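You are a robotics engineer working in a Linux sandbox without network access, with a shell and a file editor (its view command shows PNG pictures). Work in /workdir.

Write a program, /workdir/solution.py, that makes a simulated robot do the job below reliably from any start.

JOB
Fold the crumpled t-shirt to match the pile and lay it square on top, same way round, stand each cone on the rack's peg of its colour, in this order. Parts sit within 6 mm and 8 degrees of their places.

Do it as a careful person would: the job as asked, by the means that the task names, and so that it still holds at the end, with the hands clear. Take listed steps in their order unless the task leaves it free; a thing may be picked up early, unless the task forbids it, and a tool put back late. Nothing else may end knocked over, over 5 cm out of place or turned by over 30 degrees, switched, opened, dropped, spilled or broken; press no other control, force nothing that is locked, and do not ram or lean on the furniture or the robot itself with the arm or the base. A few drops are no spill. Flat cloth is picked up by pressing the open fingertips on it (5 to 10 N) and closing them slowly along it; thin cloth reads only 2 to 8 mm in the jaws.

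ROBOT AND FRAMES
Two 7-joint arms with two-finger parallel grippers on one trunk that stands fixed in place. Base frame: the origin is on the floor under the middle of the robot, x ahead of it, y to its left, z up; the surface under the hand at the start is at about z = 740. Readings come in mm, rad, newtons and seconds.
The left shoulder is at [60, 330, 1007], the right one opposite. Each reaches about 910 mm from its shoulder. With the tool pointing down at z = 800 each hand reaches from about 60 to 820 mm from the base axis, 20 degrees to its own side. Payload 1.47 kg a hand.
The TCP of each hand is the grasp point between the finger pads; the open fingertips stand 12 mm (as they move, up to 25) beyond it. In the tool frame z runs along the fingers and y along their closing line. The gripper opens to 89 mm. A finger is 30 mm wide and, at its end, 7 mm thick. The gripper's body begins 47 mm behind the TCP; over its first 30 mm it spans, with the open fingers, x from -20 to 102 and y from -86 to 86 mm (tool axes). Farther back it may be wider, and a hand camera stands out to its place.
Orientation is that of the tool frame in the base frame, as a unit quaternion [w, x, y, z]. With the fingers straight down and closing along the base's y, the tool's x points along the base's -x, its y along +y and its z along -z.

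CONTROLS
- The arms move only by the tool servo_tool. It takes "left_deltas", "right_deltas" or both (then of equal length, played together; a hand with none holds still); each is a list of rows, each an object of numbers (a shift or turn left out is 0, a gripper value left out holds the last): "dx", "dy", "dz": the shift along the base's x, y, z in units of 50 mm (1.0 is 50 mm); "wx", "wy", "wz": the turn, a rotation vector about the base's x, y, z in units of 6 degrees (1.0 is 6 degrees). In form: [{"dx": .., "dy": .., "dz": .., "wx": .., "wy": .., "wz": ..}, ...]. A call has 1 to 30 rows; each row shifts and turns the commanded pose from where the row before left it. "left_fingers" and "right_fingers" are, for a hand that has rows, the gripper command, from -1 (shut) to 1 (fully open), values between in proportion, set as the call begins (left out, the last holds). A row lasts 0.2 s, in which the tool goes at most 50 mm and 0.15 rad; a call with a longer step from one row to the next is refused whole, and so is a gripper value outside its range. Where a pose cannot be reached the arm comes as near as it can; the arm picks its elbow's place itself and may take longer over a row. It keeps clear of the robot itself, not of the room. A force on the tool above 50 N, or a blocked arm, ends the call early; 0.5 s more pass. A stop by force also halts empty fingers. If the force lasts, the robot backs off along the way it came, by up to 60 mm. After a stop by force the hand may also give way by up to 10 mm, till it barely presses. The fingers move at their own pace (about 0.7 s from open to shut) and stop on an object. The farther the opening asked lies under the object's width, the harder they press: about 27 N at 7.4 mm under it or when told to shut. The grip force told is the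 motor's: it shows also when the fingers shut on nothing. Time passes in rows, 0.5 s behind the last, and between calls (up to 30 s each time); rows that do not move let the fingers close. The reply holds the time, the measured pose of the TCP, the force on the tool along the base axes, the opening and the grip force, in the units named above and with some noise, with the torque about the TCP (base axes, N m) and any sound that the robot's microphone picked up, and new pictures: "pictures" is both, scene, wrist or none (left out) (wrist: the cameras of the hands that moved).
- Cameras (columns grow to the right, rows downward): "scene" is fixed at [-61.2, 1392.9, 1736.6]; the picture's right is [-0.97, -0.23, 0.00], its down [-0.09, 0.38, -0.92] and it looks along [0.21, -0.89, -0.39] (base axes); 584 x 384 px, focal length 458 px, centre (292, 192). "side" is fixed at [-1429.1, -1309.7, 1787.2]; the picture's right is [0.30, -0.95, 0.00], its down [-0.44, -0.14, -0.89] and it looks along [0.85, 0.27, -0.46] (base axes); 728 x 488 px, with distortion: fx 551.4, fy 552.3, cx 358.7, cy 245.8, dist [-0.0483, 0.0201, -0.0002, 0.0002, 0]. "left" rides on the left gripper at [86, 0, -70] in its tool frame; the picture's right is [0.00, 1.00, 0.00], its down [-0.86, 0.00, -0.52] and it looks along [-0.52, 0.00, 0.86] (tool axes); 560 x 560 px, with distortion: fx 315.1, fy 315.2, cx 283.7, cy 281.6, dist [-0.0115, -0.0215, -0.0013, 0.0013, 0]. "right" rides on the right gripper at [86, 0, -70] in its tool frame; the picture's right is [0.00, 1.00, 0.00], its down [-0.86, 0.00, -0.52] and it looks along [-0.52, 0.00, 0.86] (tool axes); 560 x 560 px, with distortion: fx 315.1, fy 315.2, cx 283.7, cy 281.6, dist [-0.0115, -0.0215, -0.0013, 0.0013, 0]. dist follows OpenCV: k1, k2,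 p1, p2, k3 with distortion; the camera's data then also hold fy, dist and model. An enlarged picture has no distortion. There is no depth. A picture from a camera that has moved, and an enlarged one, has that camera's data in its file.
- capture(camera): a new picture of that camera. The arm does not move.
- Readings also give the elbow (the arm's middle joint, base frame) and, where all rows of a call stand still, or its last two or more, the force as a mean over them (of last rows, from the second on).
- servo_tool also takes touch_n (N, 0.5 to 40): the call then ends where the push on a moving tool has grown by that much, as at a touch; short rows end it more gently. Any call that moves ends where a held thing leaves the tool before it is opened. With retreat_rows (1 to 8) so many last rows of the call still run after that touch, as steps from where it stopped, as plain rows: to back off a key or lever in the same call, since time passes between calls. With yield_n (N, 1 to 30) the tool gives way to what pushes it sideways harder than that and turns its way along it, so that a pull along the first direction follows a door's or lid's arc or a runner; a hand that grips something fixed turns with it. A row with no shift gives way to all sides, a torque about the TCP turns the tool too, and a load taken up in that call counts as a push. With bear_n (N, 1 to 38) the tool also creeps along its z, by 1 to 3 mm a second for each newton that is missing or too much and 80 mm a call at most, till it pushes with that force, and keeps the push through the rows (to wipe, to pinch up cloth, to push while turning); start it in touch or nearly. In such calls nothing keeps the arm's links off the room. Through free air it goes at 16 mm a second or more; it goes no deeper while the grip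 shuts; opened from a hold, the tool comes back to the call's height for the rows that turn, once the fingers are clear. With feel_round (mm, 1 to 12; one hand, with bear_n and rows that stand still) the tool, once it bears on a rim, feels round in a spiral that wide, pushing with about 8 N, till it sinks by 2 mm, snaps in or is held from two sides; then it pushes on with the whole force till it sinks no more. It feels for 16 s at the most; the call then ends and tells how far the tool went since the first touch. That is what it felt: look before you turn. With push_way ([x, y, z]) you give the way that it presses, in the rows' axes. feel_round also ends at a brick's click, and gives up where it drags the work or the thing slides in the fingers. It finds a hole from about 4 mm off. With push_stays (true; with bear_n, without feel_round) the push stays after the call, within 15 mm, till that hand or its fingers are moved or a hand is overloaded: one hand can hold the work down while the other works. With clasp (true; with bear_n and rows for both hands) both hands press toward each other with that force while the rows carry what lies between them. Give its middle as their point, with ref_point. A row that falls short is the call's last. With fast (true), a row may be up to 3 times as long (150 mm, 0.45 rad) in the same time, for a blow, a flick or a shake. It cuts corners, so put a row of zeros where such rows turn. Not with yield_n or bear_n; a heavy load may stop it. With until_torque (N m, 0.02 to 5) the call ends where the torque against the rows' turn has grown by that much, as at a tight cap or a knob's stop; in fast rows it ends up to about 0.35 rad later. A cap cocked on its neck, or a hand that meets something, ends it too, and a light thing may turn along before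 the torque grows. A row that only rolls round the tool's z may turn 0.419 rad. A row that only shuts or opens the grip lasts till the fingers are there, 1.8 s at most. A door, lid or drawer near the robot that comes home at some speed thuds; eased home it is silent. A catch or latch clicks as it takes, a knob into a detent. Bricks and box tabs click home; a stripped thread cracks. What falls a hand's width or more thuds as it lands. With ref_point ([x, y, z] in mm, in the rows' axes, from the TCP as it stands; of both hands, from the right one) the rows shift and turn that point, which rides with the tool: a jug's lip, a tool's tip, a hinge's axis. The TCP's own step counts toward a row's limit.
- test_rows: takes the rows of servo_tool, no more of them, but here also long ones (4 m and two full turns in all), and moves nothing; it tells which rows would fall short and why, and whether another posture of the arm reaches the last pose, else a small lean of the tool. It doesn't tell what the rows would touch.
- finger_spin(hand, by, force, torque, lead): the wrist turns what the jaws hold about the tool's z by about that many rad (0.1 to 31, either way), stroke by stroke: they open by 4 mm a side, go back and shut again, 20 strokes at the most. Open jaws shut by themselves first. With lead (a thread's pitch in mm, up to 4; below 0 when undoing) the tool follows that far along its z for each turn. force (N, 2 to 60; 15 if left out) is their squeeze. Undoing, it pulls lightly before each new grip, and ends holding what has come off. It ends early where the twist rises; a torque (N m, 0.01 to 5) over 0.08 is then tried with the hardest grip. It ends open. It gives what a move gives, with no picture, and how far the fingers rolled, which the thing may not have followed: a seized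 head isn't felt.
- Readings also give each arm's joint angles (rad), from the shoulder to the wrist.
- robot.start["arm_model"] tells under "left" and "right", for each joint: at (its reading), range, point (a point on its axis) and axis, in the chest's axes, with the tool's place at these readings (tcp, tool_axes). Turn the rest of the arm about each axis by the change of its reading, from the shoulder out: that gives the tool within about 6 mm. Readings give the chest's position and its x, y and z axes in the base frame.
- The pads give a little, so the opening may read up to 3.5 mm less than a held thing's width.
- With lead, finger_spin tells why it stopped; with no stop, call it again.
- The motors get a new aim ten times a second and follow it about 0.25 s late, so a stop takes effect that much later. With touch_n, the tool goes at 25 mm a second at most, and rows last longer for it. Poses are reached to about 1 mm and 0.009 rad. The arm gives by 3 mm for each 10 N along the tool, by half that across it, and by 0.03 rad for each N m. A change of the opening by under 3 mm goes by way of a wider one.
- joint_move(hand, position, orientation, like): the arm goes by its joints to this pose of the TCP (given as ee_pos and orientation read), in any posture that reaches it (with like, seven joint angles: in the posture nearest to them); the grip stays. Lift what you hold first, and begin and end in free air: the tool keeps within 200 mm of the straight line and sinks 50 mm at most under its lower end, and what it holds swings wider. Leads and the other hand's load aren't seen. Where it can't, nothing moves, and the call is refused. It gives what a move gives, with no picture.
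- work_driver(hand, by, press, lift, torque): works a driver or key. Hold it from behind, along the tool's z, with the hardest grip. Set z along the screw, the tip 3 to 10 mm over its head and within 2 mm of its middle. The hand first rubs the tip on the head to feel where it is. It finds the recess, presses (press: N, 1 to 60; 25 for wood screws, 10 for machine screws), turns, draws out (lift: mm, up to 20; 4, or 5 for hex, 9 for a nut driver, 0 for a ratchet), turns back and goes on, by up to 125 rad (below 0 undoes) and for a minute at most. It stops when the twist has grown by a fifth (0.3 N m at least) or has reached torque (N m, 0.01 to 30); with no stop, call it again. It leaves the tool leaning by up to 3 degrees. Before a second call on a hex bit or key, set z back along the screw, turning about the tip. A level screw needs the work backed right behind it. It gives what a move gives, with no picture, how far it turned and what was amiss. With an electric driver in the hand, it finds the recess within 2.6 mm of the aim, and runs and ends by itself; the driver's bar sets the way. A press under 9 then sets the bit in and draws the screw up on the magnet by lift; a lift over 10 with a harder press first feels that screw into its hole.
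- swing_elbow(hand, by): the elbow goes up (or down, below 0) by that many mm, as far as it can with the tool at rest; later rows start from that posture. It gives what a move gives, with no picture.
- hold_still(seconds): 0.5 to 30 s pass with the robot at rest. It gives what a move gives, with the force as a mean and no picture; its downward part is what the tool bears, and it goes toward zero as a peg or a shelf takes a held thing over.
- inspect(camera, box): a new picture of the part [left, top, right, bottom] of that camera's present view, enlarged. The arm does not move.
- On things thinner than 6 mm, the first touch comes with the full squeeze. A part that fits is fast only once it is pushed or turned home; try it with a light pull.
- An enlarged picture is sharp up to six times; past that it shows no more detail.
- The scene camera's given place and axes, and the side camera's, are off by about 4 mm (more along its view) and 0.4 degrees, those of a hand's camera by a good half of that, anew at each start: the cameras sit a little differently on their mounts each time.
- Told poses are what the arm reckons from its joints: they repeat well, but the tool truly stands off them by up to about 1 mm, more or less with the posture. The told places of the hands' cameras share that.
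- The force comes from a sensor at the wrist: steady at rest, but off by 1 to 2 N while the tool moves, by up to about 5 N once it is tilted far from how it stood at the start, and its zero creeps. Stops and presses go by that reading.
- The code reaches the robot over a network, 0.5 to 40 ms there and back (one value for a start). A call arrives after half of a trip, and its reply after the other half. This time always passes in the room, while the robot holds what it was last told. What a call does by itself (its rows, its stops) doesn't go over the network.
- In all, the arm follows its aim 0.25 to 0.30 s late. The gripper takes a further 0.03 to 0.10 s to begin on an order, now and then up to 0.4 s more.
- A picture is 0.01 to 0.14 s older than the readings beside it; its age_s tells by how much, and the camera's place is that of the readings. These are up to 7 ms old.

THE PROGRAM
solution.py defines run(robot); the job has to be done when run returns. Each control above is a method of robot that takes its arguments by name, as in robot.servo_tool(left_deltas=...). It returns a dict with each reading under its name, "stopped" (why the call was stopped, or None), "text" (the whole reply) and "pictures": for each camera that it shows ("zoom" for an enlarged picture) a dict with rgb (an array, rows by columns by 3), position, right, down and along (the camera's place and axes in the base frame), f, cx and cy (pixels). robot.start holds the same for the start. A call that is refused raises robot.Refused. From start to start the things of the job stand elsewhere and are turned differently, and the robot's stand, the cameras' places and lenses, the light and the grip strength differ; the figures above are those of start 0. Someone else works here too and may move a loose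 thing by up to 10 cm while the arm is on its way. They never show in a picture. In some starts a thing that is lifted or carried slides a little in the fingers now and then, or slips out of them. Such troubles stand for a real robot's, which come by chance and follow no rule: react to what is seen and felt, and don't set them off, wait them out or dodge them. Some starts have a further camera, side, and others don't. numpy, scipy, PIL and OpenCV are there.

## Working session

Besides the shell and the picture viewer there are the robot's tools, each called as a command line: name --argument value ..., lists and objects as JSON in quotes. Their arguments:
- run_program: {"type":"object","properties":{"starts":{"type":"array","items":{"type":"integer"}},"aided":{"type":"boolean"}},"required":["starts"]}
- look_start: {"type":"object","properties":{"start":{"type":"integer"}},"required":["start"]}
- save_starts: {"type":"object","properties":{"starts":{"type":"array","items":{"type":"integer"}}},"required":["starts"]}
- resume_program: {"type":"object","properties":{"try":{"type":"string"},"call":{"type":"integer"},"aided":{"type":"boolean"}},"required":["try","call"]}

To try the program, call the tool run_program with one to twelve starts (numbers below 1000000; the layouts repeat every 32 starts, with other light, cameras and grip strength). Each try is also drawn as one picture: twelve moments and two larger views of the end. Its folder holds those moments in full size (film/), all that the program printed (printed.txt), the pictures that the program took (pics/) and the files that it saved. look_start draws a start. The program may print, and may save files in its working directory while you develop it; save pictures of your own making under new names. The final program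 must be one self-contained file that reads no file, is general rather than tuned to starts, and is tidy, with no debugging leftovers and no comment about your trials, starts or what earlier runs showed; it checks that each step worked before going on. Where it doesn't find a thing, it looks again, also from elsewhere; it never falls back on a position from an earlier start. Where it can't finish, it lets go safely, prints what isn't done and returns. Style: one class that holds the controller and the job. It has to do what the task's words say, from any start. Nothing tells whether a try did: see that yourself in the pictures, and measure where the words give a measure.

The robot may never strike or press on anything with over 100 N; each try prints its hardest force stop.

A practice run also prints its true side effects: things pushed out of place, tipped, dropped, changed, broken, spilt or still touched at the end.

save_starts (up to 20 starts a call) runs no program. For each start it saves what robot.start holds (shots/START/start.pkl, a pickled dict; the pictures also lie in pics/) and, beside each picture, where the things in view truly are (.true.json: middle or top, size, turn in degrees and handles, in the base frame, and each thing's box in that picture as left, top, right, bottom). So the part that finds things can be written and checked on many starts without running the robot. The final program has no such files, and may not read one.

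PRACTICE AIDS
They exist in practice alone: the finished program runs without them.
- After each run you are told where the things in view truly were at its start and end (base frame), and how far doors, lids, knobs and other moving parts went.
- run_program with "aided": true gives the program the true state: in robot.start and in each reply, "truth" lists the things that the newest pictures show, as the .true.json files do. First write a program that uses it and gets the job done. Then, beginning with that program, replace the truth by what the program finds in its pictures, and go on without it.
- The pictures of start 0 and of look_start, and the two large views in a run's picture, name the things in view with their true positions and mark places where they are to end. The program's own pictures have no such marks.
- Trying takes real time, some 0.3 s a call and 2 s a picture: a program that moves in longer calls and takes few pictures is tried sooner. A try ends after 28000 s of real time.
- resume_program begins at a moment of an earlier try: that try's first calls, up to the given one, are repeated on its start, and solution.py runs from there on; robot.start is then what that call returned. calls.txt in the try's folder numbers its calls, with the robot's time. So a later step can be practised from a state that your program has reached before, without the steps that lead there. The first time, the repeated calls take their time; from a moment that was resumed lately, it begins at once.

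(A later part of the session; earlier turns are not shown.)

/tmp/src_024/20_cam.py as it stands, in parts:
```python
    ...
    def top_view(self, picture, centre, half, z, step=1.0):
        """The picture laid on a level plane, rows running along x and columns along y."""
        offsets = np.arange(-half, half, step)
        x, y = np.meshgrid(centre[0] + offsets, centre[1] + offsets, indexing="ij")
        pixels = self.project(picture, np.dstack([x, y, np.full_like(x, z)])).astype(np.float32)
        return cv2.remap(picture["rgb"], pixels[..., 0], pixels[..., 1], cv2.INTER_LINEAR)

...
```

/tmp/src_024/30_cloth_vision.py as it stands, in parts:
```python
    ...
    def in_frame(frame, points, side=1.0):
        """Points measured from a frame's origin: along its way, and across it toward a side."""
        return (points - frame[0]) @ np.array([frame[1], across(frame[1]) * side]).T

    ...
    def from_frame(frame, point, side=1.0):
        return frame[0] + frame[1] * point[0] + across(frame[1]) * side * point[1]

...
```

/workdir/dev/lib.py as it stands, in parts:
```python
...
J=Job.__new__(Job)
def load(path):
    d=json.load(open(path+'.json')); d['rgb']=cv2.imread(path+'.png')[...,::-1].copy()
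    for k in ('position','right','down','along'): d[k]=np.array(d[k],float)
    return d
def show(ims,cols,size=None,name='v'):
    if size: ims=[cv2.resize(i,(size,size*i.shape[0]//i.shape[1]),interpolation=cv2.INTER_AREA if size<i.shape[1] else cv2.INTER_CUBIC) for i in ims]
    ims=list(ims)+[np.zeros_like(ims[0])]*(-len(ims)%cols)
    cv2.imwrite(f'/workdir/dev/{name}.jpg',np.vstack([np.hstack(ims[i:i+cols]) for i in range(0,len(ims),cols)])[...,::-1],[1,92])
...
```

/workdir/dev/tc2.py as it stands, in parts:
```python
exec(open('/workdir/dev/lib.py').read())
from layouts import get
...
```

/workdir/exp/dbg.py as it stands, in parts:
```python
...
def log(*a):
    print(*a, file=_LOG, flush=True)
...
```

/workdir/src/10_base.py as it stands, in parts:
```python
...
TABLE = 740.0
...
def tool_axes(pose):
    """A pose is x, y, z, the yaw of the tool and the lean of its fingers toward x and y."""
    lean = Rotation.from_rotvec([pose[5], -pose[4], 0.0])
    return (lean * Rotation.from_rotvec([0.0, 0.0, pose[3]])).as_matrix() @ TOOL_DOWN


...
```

View /workdir/dev/v.jpg

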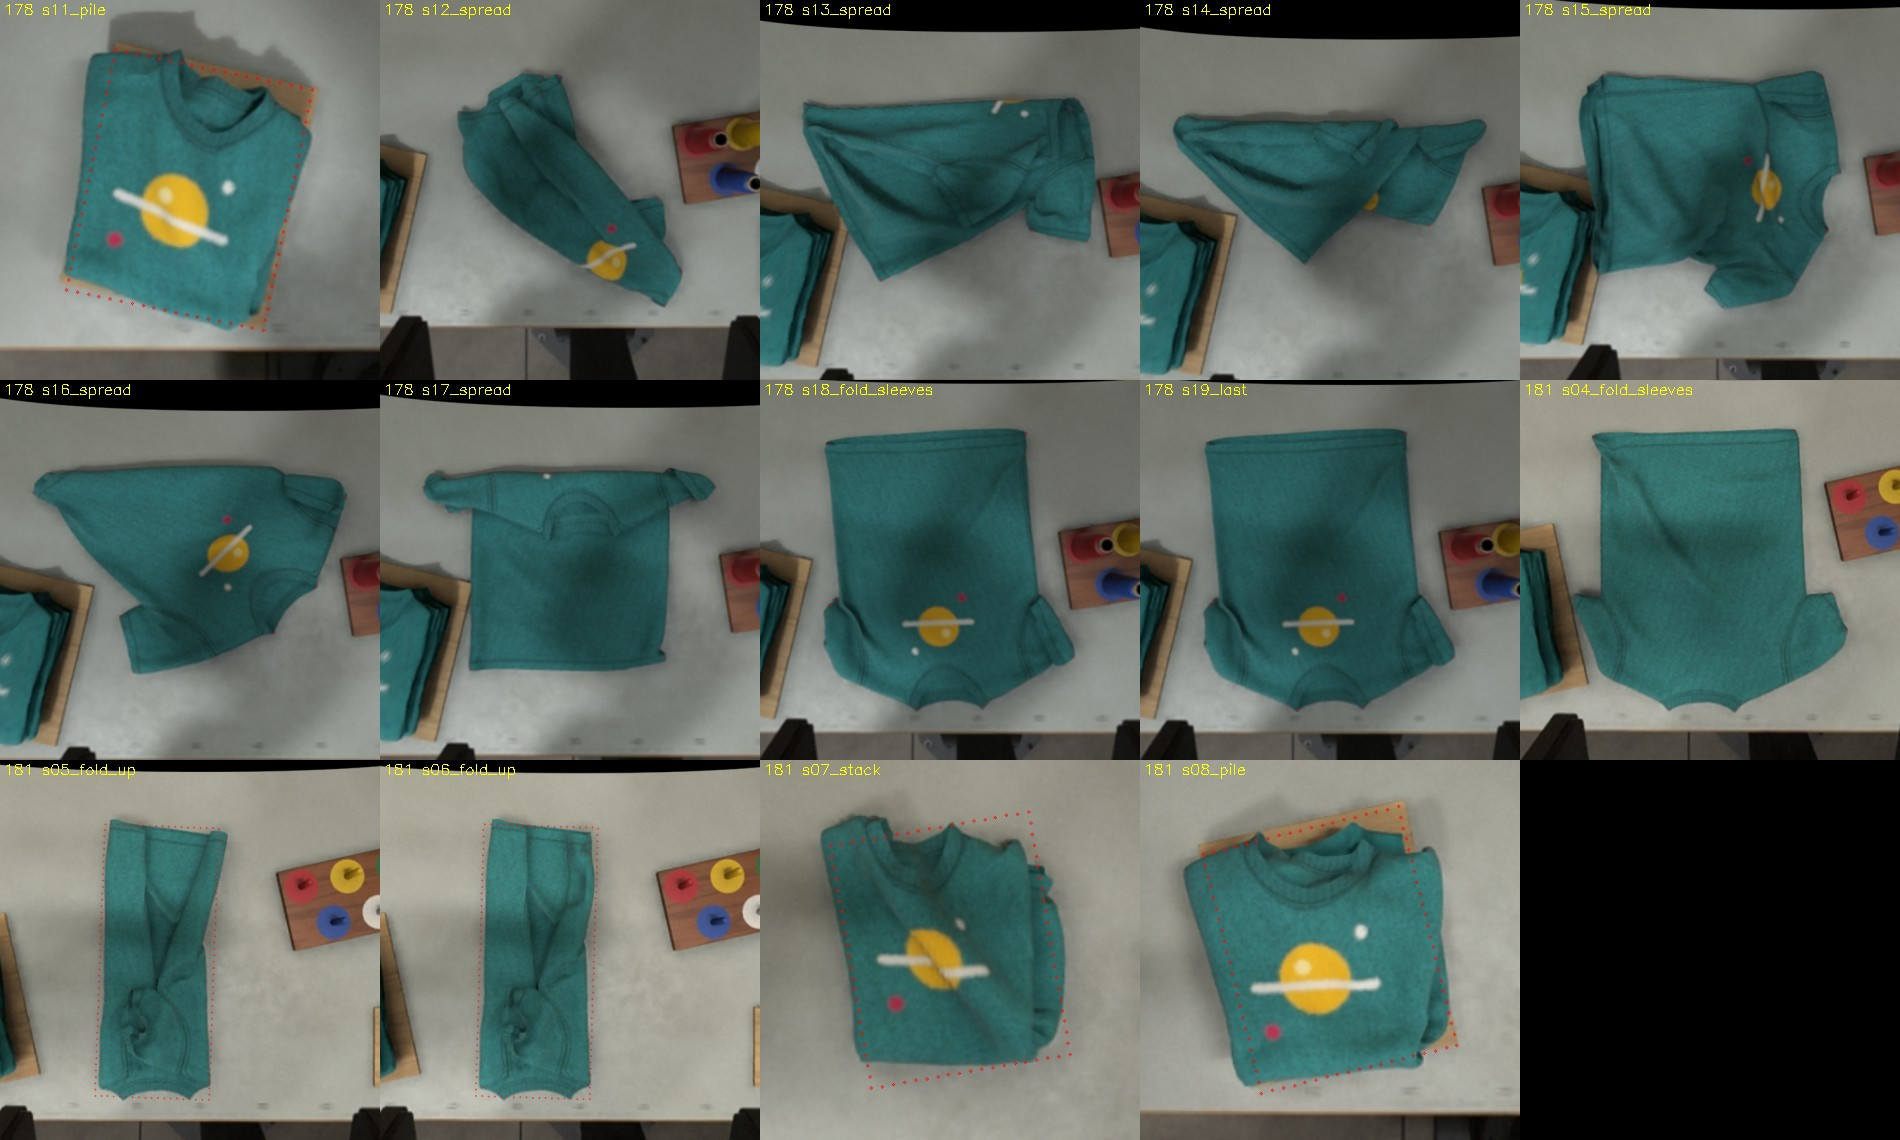

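```bash
cd /workdir; for s in 025_start181 025_start178 024_start147 025_start187 025_start180; do echo $s $(grep ^pile runs/$s/log.txt | cut -c1-160); grep -B9 -m1 "step stack" runs/$s/log.txt | cut -c1-200 | head -9 | tail -7; done
```

```text
025_start181 pile (array([421.49124146, 483.99746704]), array([0.9701373 , 0.24255642])) 250.0 114.54678173310288 199.54678173310288 181.35149859378305
#138 se1 t255 | R 307,112,773 y-272 l0,14 w36.0 F0,-0,0 J0.6,0.4,0.4  
#139 se2 t256 | R 308,113,770 y-272 l1,14 w36.0 F-0,-2,5 J0.6,0.4,0.4  
#140 se1 t262 | R 309,114,771 y-272 l0,14 w2.4 F1,-0,6 J0.6,0.4,0.4  
#141 se3 t263 | R 307,112,781 y-272 l0,14 w2.4 F0,-0,-0 J0.6,0.4,0.4  
#142 se16 t267 | L 702,232,788 y268 l-1,-14 w2.4 F-0,-0,-0 J0.0,0.8,0.1 | R 701,88,789 y-272 l6,18 w2.4 F0,-0,-0 J0.4,1.2,0.3  
#143 se1 t268 | L 702,232,788 y268 l-1,-14 w29.6 F-0,-0,-0 J0.0,0.8,0.1 | R 701,88,789 y-272 l6,18 w30.4 F0,-0,0 J0.4,1.2,0.3  
#144 se7 t270 | L 715,232,958 y268 l-1,-14 w29.6 F-0,0,0 J0.0,0.7,0.1 | R 711,87,958 y-272 l12,22 w30.4 F-0,-0,-0 J0.4,0.9,0.3  
025_start178 pile (array([467.95507812, 443.79156494]), array([ 0.98064519, -0.19579329])) 302.2 78.70226295479205 163.70226295479205 121.76716122932282
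#190 se6 t329 | L 372,186,773 y268 l-1,-14 w30.1 F-1,-0,1 J1.2,0.0,-0.8 | R 368,61,773 y-272 l0,14 w30.1 F0,0,-1 J0.5,0.4,0.4  
#191 se2 t330 | L 374,183,771 y268 l-0,-14 w30.1 F-0,1,6 J1.2,0.0,-0.8 | R 370,62,771 y-272 l1,14 w30.4 F0,-2,6 J0.5,0.4,0.3  
#192 se1 t336 | L 374,183,771 y268 l-0,-14 w2.8 F1,-0,4 J1.2,0.0,-0.8 | R 371,63,771 y-272 l1,15 w2.8 F1,-0,7 J0.5,0.4,0.3  
#193 se3 t338 | L 373,184,783 y268 l-1,-14 w2.5 F-0,-0,0 J1.2,-0.1,-0.8 | R 369,62,781 y-272 l0,14 w2.5 F0,0,-1 J0.5,0.3,0.4  
#194 se16 t342 | L 760,180,789 y268 l-0,-15 w2.5 F-0,-0,0 J0.4,1.2,-0.5 | R 749,36,788 y-272 l11,20 w2.5 F0,-0,-1 J0.3,1.2,0.2  
#195 se1 t344 | L 758,181,787 y268 l-1,-15 w29.4 F-0,-0,0 J0.4,1.2,-0.5 | R 749,36,788 y-272 l11,20 w30.4 F0,0,-1 J0.3,1.2,0.2  
#196 se7 t346 | L 768,181,957 y268 l8,-16 w29.4 F-1,0,0 J0.4,0.9,-0.6 | R 759,35,957 y-272 l17,23 w30.4 F-0,-0,-1 J0.3,0.9,0.2  
024_start147 pile (array([367.77789307, 321.58239746]), array([0.99106297, 0.13339486])) 202.0 -37.34676442982635 -7.346764429826351 -37.34676442982635
#165 se6 t287 | L 288,29,772 y271 l0,-14 w34.1 F1,-0,1 J0.1,0.1,0.8 | R 290,-98,772 y-269 l-0,14 w34.1 F1,0,1 J1.1,-0.1,-0.3  
#166 se2 t288 | L 289,27,770 y271 l1,-14 w34.5 F1,1,6 J0.1,0.1,0.8 | R 291,-97,771 y-269 l-0,14 w34.1 F1,-2,6 J1.1,-0.1,-0.3  
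#167 se1 t289 | L 289,27,771 y271 l0,-14 w2.0 F2,1,7 J0.1,0.1,0.8 | R 291,-97,771 y-269 l-0,14 w2.3 F1,0,5 J1.1,-0.1,-0.3  
#168 se3 t290 | L 288,28,782 y271 l0,-14 w2.0 F1,-0,-0 J0.1,0.0,0.9 | R 290,-97,783 y-269 l-1,14 w2.3 F1,0,0 J1.1,-0.1,-0.3  
#169 se16 t294 | L 668,36,788 y271 l0,-15 w2.0 F0,-1,-0 J0.1,0.9,0.4 | R 670,-95,788 y-269 l-0,14 w2.3 F0,0,1 J0.5,0.8,-0.3  
#170 se1 t296 | L 667,36,788 y271 l0,-15 w30.0 F1,-0,0 J0.1,0.9,0.4 | R 670,-95,788 y-269 l-0,14 w29.6 F1,-0,0 J0.5,0.8,-0.3  
#171 se7 t298 | L 680,36,958 y271 l0,-15 w30.0 F0,-0,-0 J0.1,0.8,0.5 | R 683,-96,958 y-269 l0,14 w29.6 F0,-0,0 J0.5,0.7,-0.4  
025_start187 pile (array([404.4901123 , 478.91555786]), array([1., 0.])) 248.10000000000002 134.41555786132812 164.41555786132812 134.41555786132812
#187 se6 t343 | L 308,197,773 y269 l-0,-14 w29.6 F-0,0,-0 J1.0,-0.2,-0.6 | R 300,73,772 y-271 l1,14 w29.6 F1,0,2 J1.0,0.3,0.1  
#188 se2 t344 | L 311,195,770 y269 l0,-14 w30.1 F0,2,6 J1.0,-0.2,-0.6 | R 300,73,771 y-271 l1,14 w29.6 F0,-1,5 J1.0,0.3,0.1  
#189 se1 t349 | L 312,194,771 y269 l0,-14 w2.9 F2,0,7 J1.0,-0.2,-0.6 | R 301,74,771 y-272 l1,14 w4.0 F1,-0,6 J1.0,0.3,0.1  
#190 se3 t350 | L 308,195,782 y269 l-0,-14 w2.4 F-0,0,-1 J0.9,-0.3,-0.6 | R 300,73,783 y-272 l0,14 w3.2 F1,0,0 J1.0,0.2,0.0  
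#191 se16 t354 | L 688,197,789 y269 l-0,-15 w2.4 F0,-1,0 J0.5,0.8,-0.5 | R 690,55,789 y-271 l1,15 w3.2 F0,1,2 J0.5,1.1,-0.1  
#192 se1 t355 | L 688,197,788 y269 l-0,-15 w29.6 F-0,0,-0 J0.5,0.8,-0.5 | R 690,53,787 y-271 l0,15 w30.4 F1,0,1 J0.5,1.1,-0.1  
#193 se7 t357 | L 701,197,958 y269 l-0,-15 w29.6 F-0,0,-1 J0.5,0.7,-0.5 | R 701,51,956 y-271 l6,18 w30.4 F1,0,0 J0.5,0.9,-0.1  
025_start180 pile (array([455.45800781, 242.07807922]), array([0.98282304, 0.18455047])) 301.7 -121.92972657274134 -91.92972657274134 -121.92972657274134
#312 se6 t591 | L 357,-52,774 y271 l0,-15 w30.4 F0,-0,-1 J0.9,0.3,-0.0 | R 360,-177,773 y-269 l-0,14 w30.1 F1,0,1 J1.4,-0.1,-0.9  
#313 se2 t592 | L 358,-54,770 y271 l1,-15 w30.4 F0,1,3 J0.9,0.3,-0.0 | R 361,-175,771 y-269 l0,14 w30.4 F0,-1,6 J1.4,-0.0,-0.9  
#314 se1 t597 | L 357,-55,770 y271 l1,-15 w3.1 F1,-0,2 J0.9,0.3,-0.0 | R 361,-175,771 y-269 l0,14 w3.8 F-1,0,7 J1.4,-0.0,-0.9  
#315 se3 t599 | L 357,-54,782 y271 l0,-14 w1.8 F1,0,-1 J1.0,0.3,-0.1 | R 360,-176,783 y-269 l0,14 w3.8 F0,0,0 J1.3,-0.1,-0.9  
#316 se16 t603 | L 742,-38,791 y271 l9,-20 w1.8 F0,-2,1 J0.5,1.2,-0.1 | R 745,-181,789 y-269 l-0,15 w3.8 F0,2,1 J0.4,1.1,-0.6  
#317 se1 t604 | L 742,-36,788 y271 l9,-19 w29.7 F1,0,-0 J0.5,1.1,-0.1 | R 744,-183,788 y-269 l-0,14 w30.1 F0,0,0 J0.4,1.1,-0.6  
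#318 se7 t606 | L 753,-36,957 y271 l15,-22 w29.7 F0,1,-0 J0.5,0.9,-0.1 | R 755,-184,958 y-269 l5,16 w30.1 F0,-0,1 J0.4,0.9,-0.7  
```

```bash
cd /workdir; python3 - <<'PY'
exec(open('dev/lib.py').read())
keep=pickle.load(open('/tmp/keep.pkl','rb')); ims=[]
for k,v in sorted(keep.items(),key=lambda kv:kv[1]['on'][1]):
    f2=v['f2']; c=J.from_frame(f2,(330,0)).round()
    top=J.top_view(v['pack'],c,150,TABLE+14).copy()
    for u in range(220,440,8):
        for w in (-85,0,85): cv2.circle(top,tuple((J.from_frame(f2,(u,w))-c+150)[::-1].astype(int).tolist()),1,(255,0,0))
    for w in range(-85,86,8):
        for u in (220,440): cv2.circle(top,tuple((J.from_frame(f2,(u,w))-c+150)[::-1].astype(int).tolist()),1,(255,0,0))
    top=top[::-1,::-1].copy(); cv2.putText(top,'%s %d y%d'%(k[-3:],v['on'][1],c[1]),(3,14),0,0.5,(255,255,0),1); ims.append(top)
show(ims,6)
PY
```

```text
(no output)
```

View /workdir/dev/v.jpg

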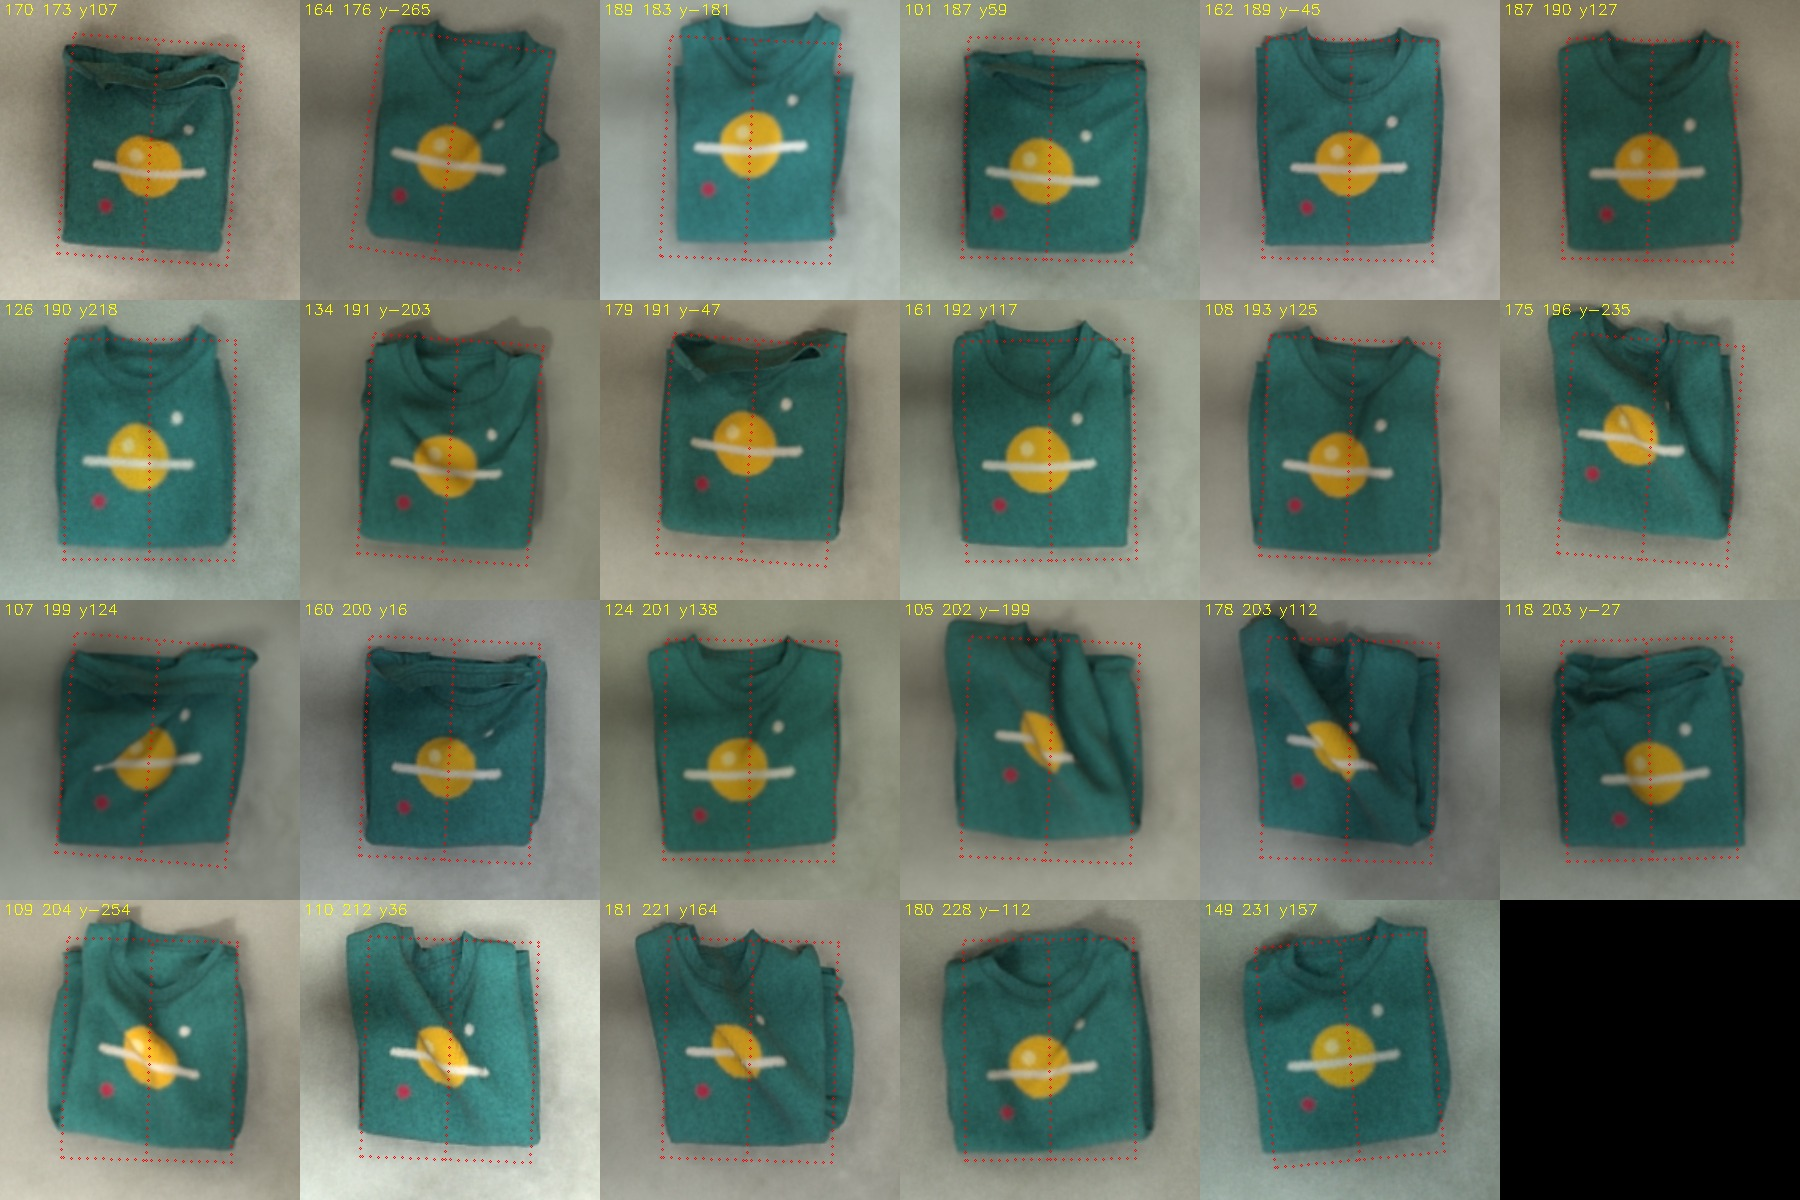

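```bash
cd /workdir; python3 - <<'PY'
exec(open('dev/lib.py').read())
keep=pickle.load(open('/tmp/keep.pkl','rb')); ims=[]
diag={'175','105','178','109','110','181'}; roll={'170','101','179','107','160','118'}
for k,v in sorted(keep.items(),key=lambda kv:(kv[0][-3:] in diag,kv[0][-3:] in roll)):
    L=open(k+'/log.txt').read().split('\n'); i=[n for n,l in enumerate(L) if l.startswith('-- step stack')][0]
    seg=[]; n=i-1
    while not L[n].startswith('strip'): seg.insert(0,L[n]); n-=1
    arc=seg[-3]; g=re.findall(r'[LR] (-?\d+),(-?\d+),(\d+) y(-?\d+) l(-?\d+),(-?\d+) w([\d.]+)',arc)
    f2=v['f2']; ends=[]
    for x,y,z,yaw,lx,ly,w in g:
        p=np.array([float(x),float(y),float(z),*np.radians([float(yaw),float(lx),float(ly)])]); ends.append(J.in_frame(f2,(p[:3]+tool_axes(p)[:,2]*24.5)[:2]).round().tolist())
    print(k[-3:],'DIAG' if k[-3:] in diag else 'roll' if k[-3:] in roll else 'good','w',[a[-1] for a in g],'ends',ends,'yaw',[a[3] for a in g],'lean',[a[4:6] for a in g],'calls',len(seg),'x %.0f'%f2[0][0], 'SHORT' if 'SHORT' in ' '.join(seg[-3:]) else '')
    c=J.from_frame(f2,(90,0)).round(); top=J.top_view(v['strip'],c,115,TABLE+8,0.77)[::-1,::-1].copy()
    cv2.putText(top,k[-3:]+(' DIAG' if k[-3:] in diag else ' roll' if k[-3:] in roll else ''),(3,14),0,0.5,(255,255,0),1); ims.append(np.clip(top*1.5,0,255).astype(np.uint8))
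show(ims,6)
PY
```

```text
108 good w ['2.9', '3.5'] ends [[414.0, 67.0], [401.0, -66.0]] yaw ['267', '-273'] lean [('-1', '-14'), ('1', '14')] calls 13 x 279 
124 good w ['2.5', '3.1'] ends [[400.0, 74.0], [394.0, -72.0]] yaw ['269', '-271'] lean [('-0', '-14'), ('0', '14')] calls 15 x 281 
126 good w ['3.6', '2.4'] ends [[416.0, 56.0], [418.0, -57.0]] yaw ['264', '-271'] lean [('0', '-14'), ('10', '22')] calls 20 x 269 
134 good w ['2.6', '2.9'] ends [[410.0, 61.0], [407.0, -61.0]] yaw ['266', '-275'] lean [('19', '-28'), ('1', '14')] calls 12 x 331 
149 good w ['2.3', '3.2'] ends [[409.0, 64.0], [408.0, -65.0]] yaw ['275', '-265'] lean [('2', '-14'), ('7', '20')] calls 13 x 301 
161 good w ['2.5', '4.5'] ends [[417.0, 65.0], [410.0, -64.0]] yaw ['271', '-269'] lean [('0', '-14'), ('-0', '15')] calls 17 x 266 
162 good w ['2.9', '2.9'] ends [[414.0, 64.0], [416.0, -65.0]] yaw ['269', '-271'] lean [('-0', '-15'), ('0', '14')] calls 12 x 286 
164 good w ['2.5', '3.1'] ends [[413.0, 62.0], [418.0, -66.0]] yaw ['262', '-273'] lean [('19', '-32'), ('2', '15')] calls 18 x 285 
180 good w ['1.8', '3.8'] ends [[415.0, 65.0], [413.0, -64.0]] yaw ['271', '-269'] lean [('9', '-20'), ('-0', '15')] calls 12 x 331 
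187 good w ['2.4', '3.2'] ends [[410.0, 65.0], [415.0, -64.0]] yaw ['269', '-271'] lean [('-0', '-15'), ('1', '15')] calls 12 x 277 
189 good w ['2.8', '3.6'] ends [[414.0, 60.0], [420.0, -63.0]] yaw ['267', '-273'] lean [('36', '-37'), ('9', '15')] calls 18 x 392 
101 roll w ['2.5', '4.0'] ends [[415.0, 66.0], [395.0, -66.0]] yaw ['268', '-272'] lean [('-0', '-14'), ('0', '15')] calls 15 x 330 
107 roll w ['2.9', '4.0'] ends [[399.0, 73.0], [399.0, -76.0]] yaw ['265', '-275'] lean [('-1', '-15'), ('1', '15')] calls 8 x 271 
118 roll w ['3.6', '3.2'] ends [[403.0, 65.0], [413.0, -57.0]] yaw ['271', '-268'] lean [('1', '-14'), ('-0', '15')] calls 8 x 282 
160 roll w ['2.0', '3.5'] ends [[410.0, 66.0], [407.0, -65.0]] yaw ['267', '-273'] lean [('-1', '-14'), ('0', '14')] calls 12 x 276 
170 roll w ['2.4', '2.4'] ends [[412.0, 66.0], [422.0, -65.0]] yaw ['265', '-94'] lean [('-1', '-14'), ('2', '14')] calls 12 x 271 
179 roll w ['2.4', '2.9'] ends [[415.0, 66.0], [413.0, -65.0]] yaw ['266', '-275'] lean [('-1', '-14'), ('1', '14')] calls 12 x 284 
105 DIAG w ['2.3', '3.6'] ends [[412.0, 57.0], [409.0, -62.0]] yaw ['267', '-273'] lean [('6', '-19'), ('1', '14')] calls 15 x 261 
109 DIAG w ['3.6', '3.6'] ends [[407.0, 63.0], [410.0, -59.0]] yaw ['268', '-272'] lean [('14', '-27'), ('0', '14')] calls 8 x 282 
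110 DIAG w ['2.8', '2.5'] ends [[409.0, 66.0], [404.0, -66.0]] yaw ['268', '-272'] lean [('-1', '-14'), ('0', '14')] calls 15 x 289 
175 DIAG w ['2.3', '3.7'] ends [[419.0, 64.0], [408.0, -66.0]] yaw ['265', '-274'] lean [('30', '-37'), ('1', '14')] calls 13 x 342 
178 DIAG w ['2.5', '2.5'] ends [[414.0, 64.0], [412.0, -65.0]] yaw ['268', '-272'] lean [('-0', '-15'), ('11', '20')] calls 12 x 344 
181 DIAG w ['2.4', '2.4'] ends [[413.0, 65.0], [419.0, -66.0]] yaw ['268', '-272'] lean [('-1', '-14'), ('6', '18')] calls 17 x 287 
```

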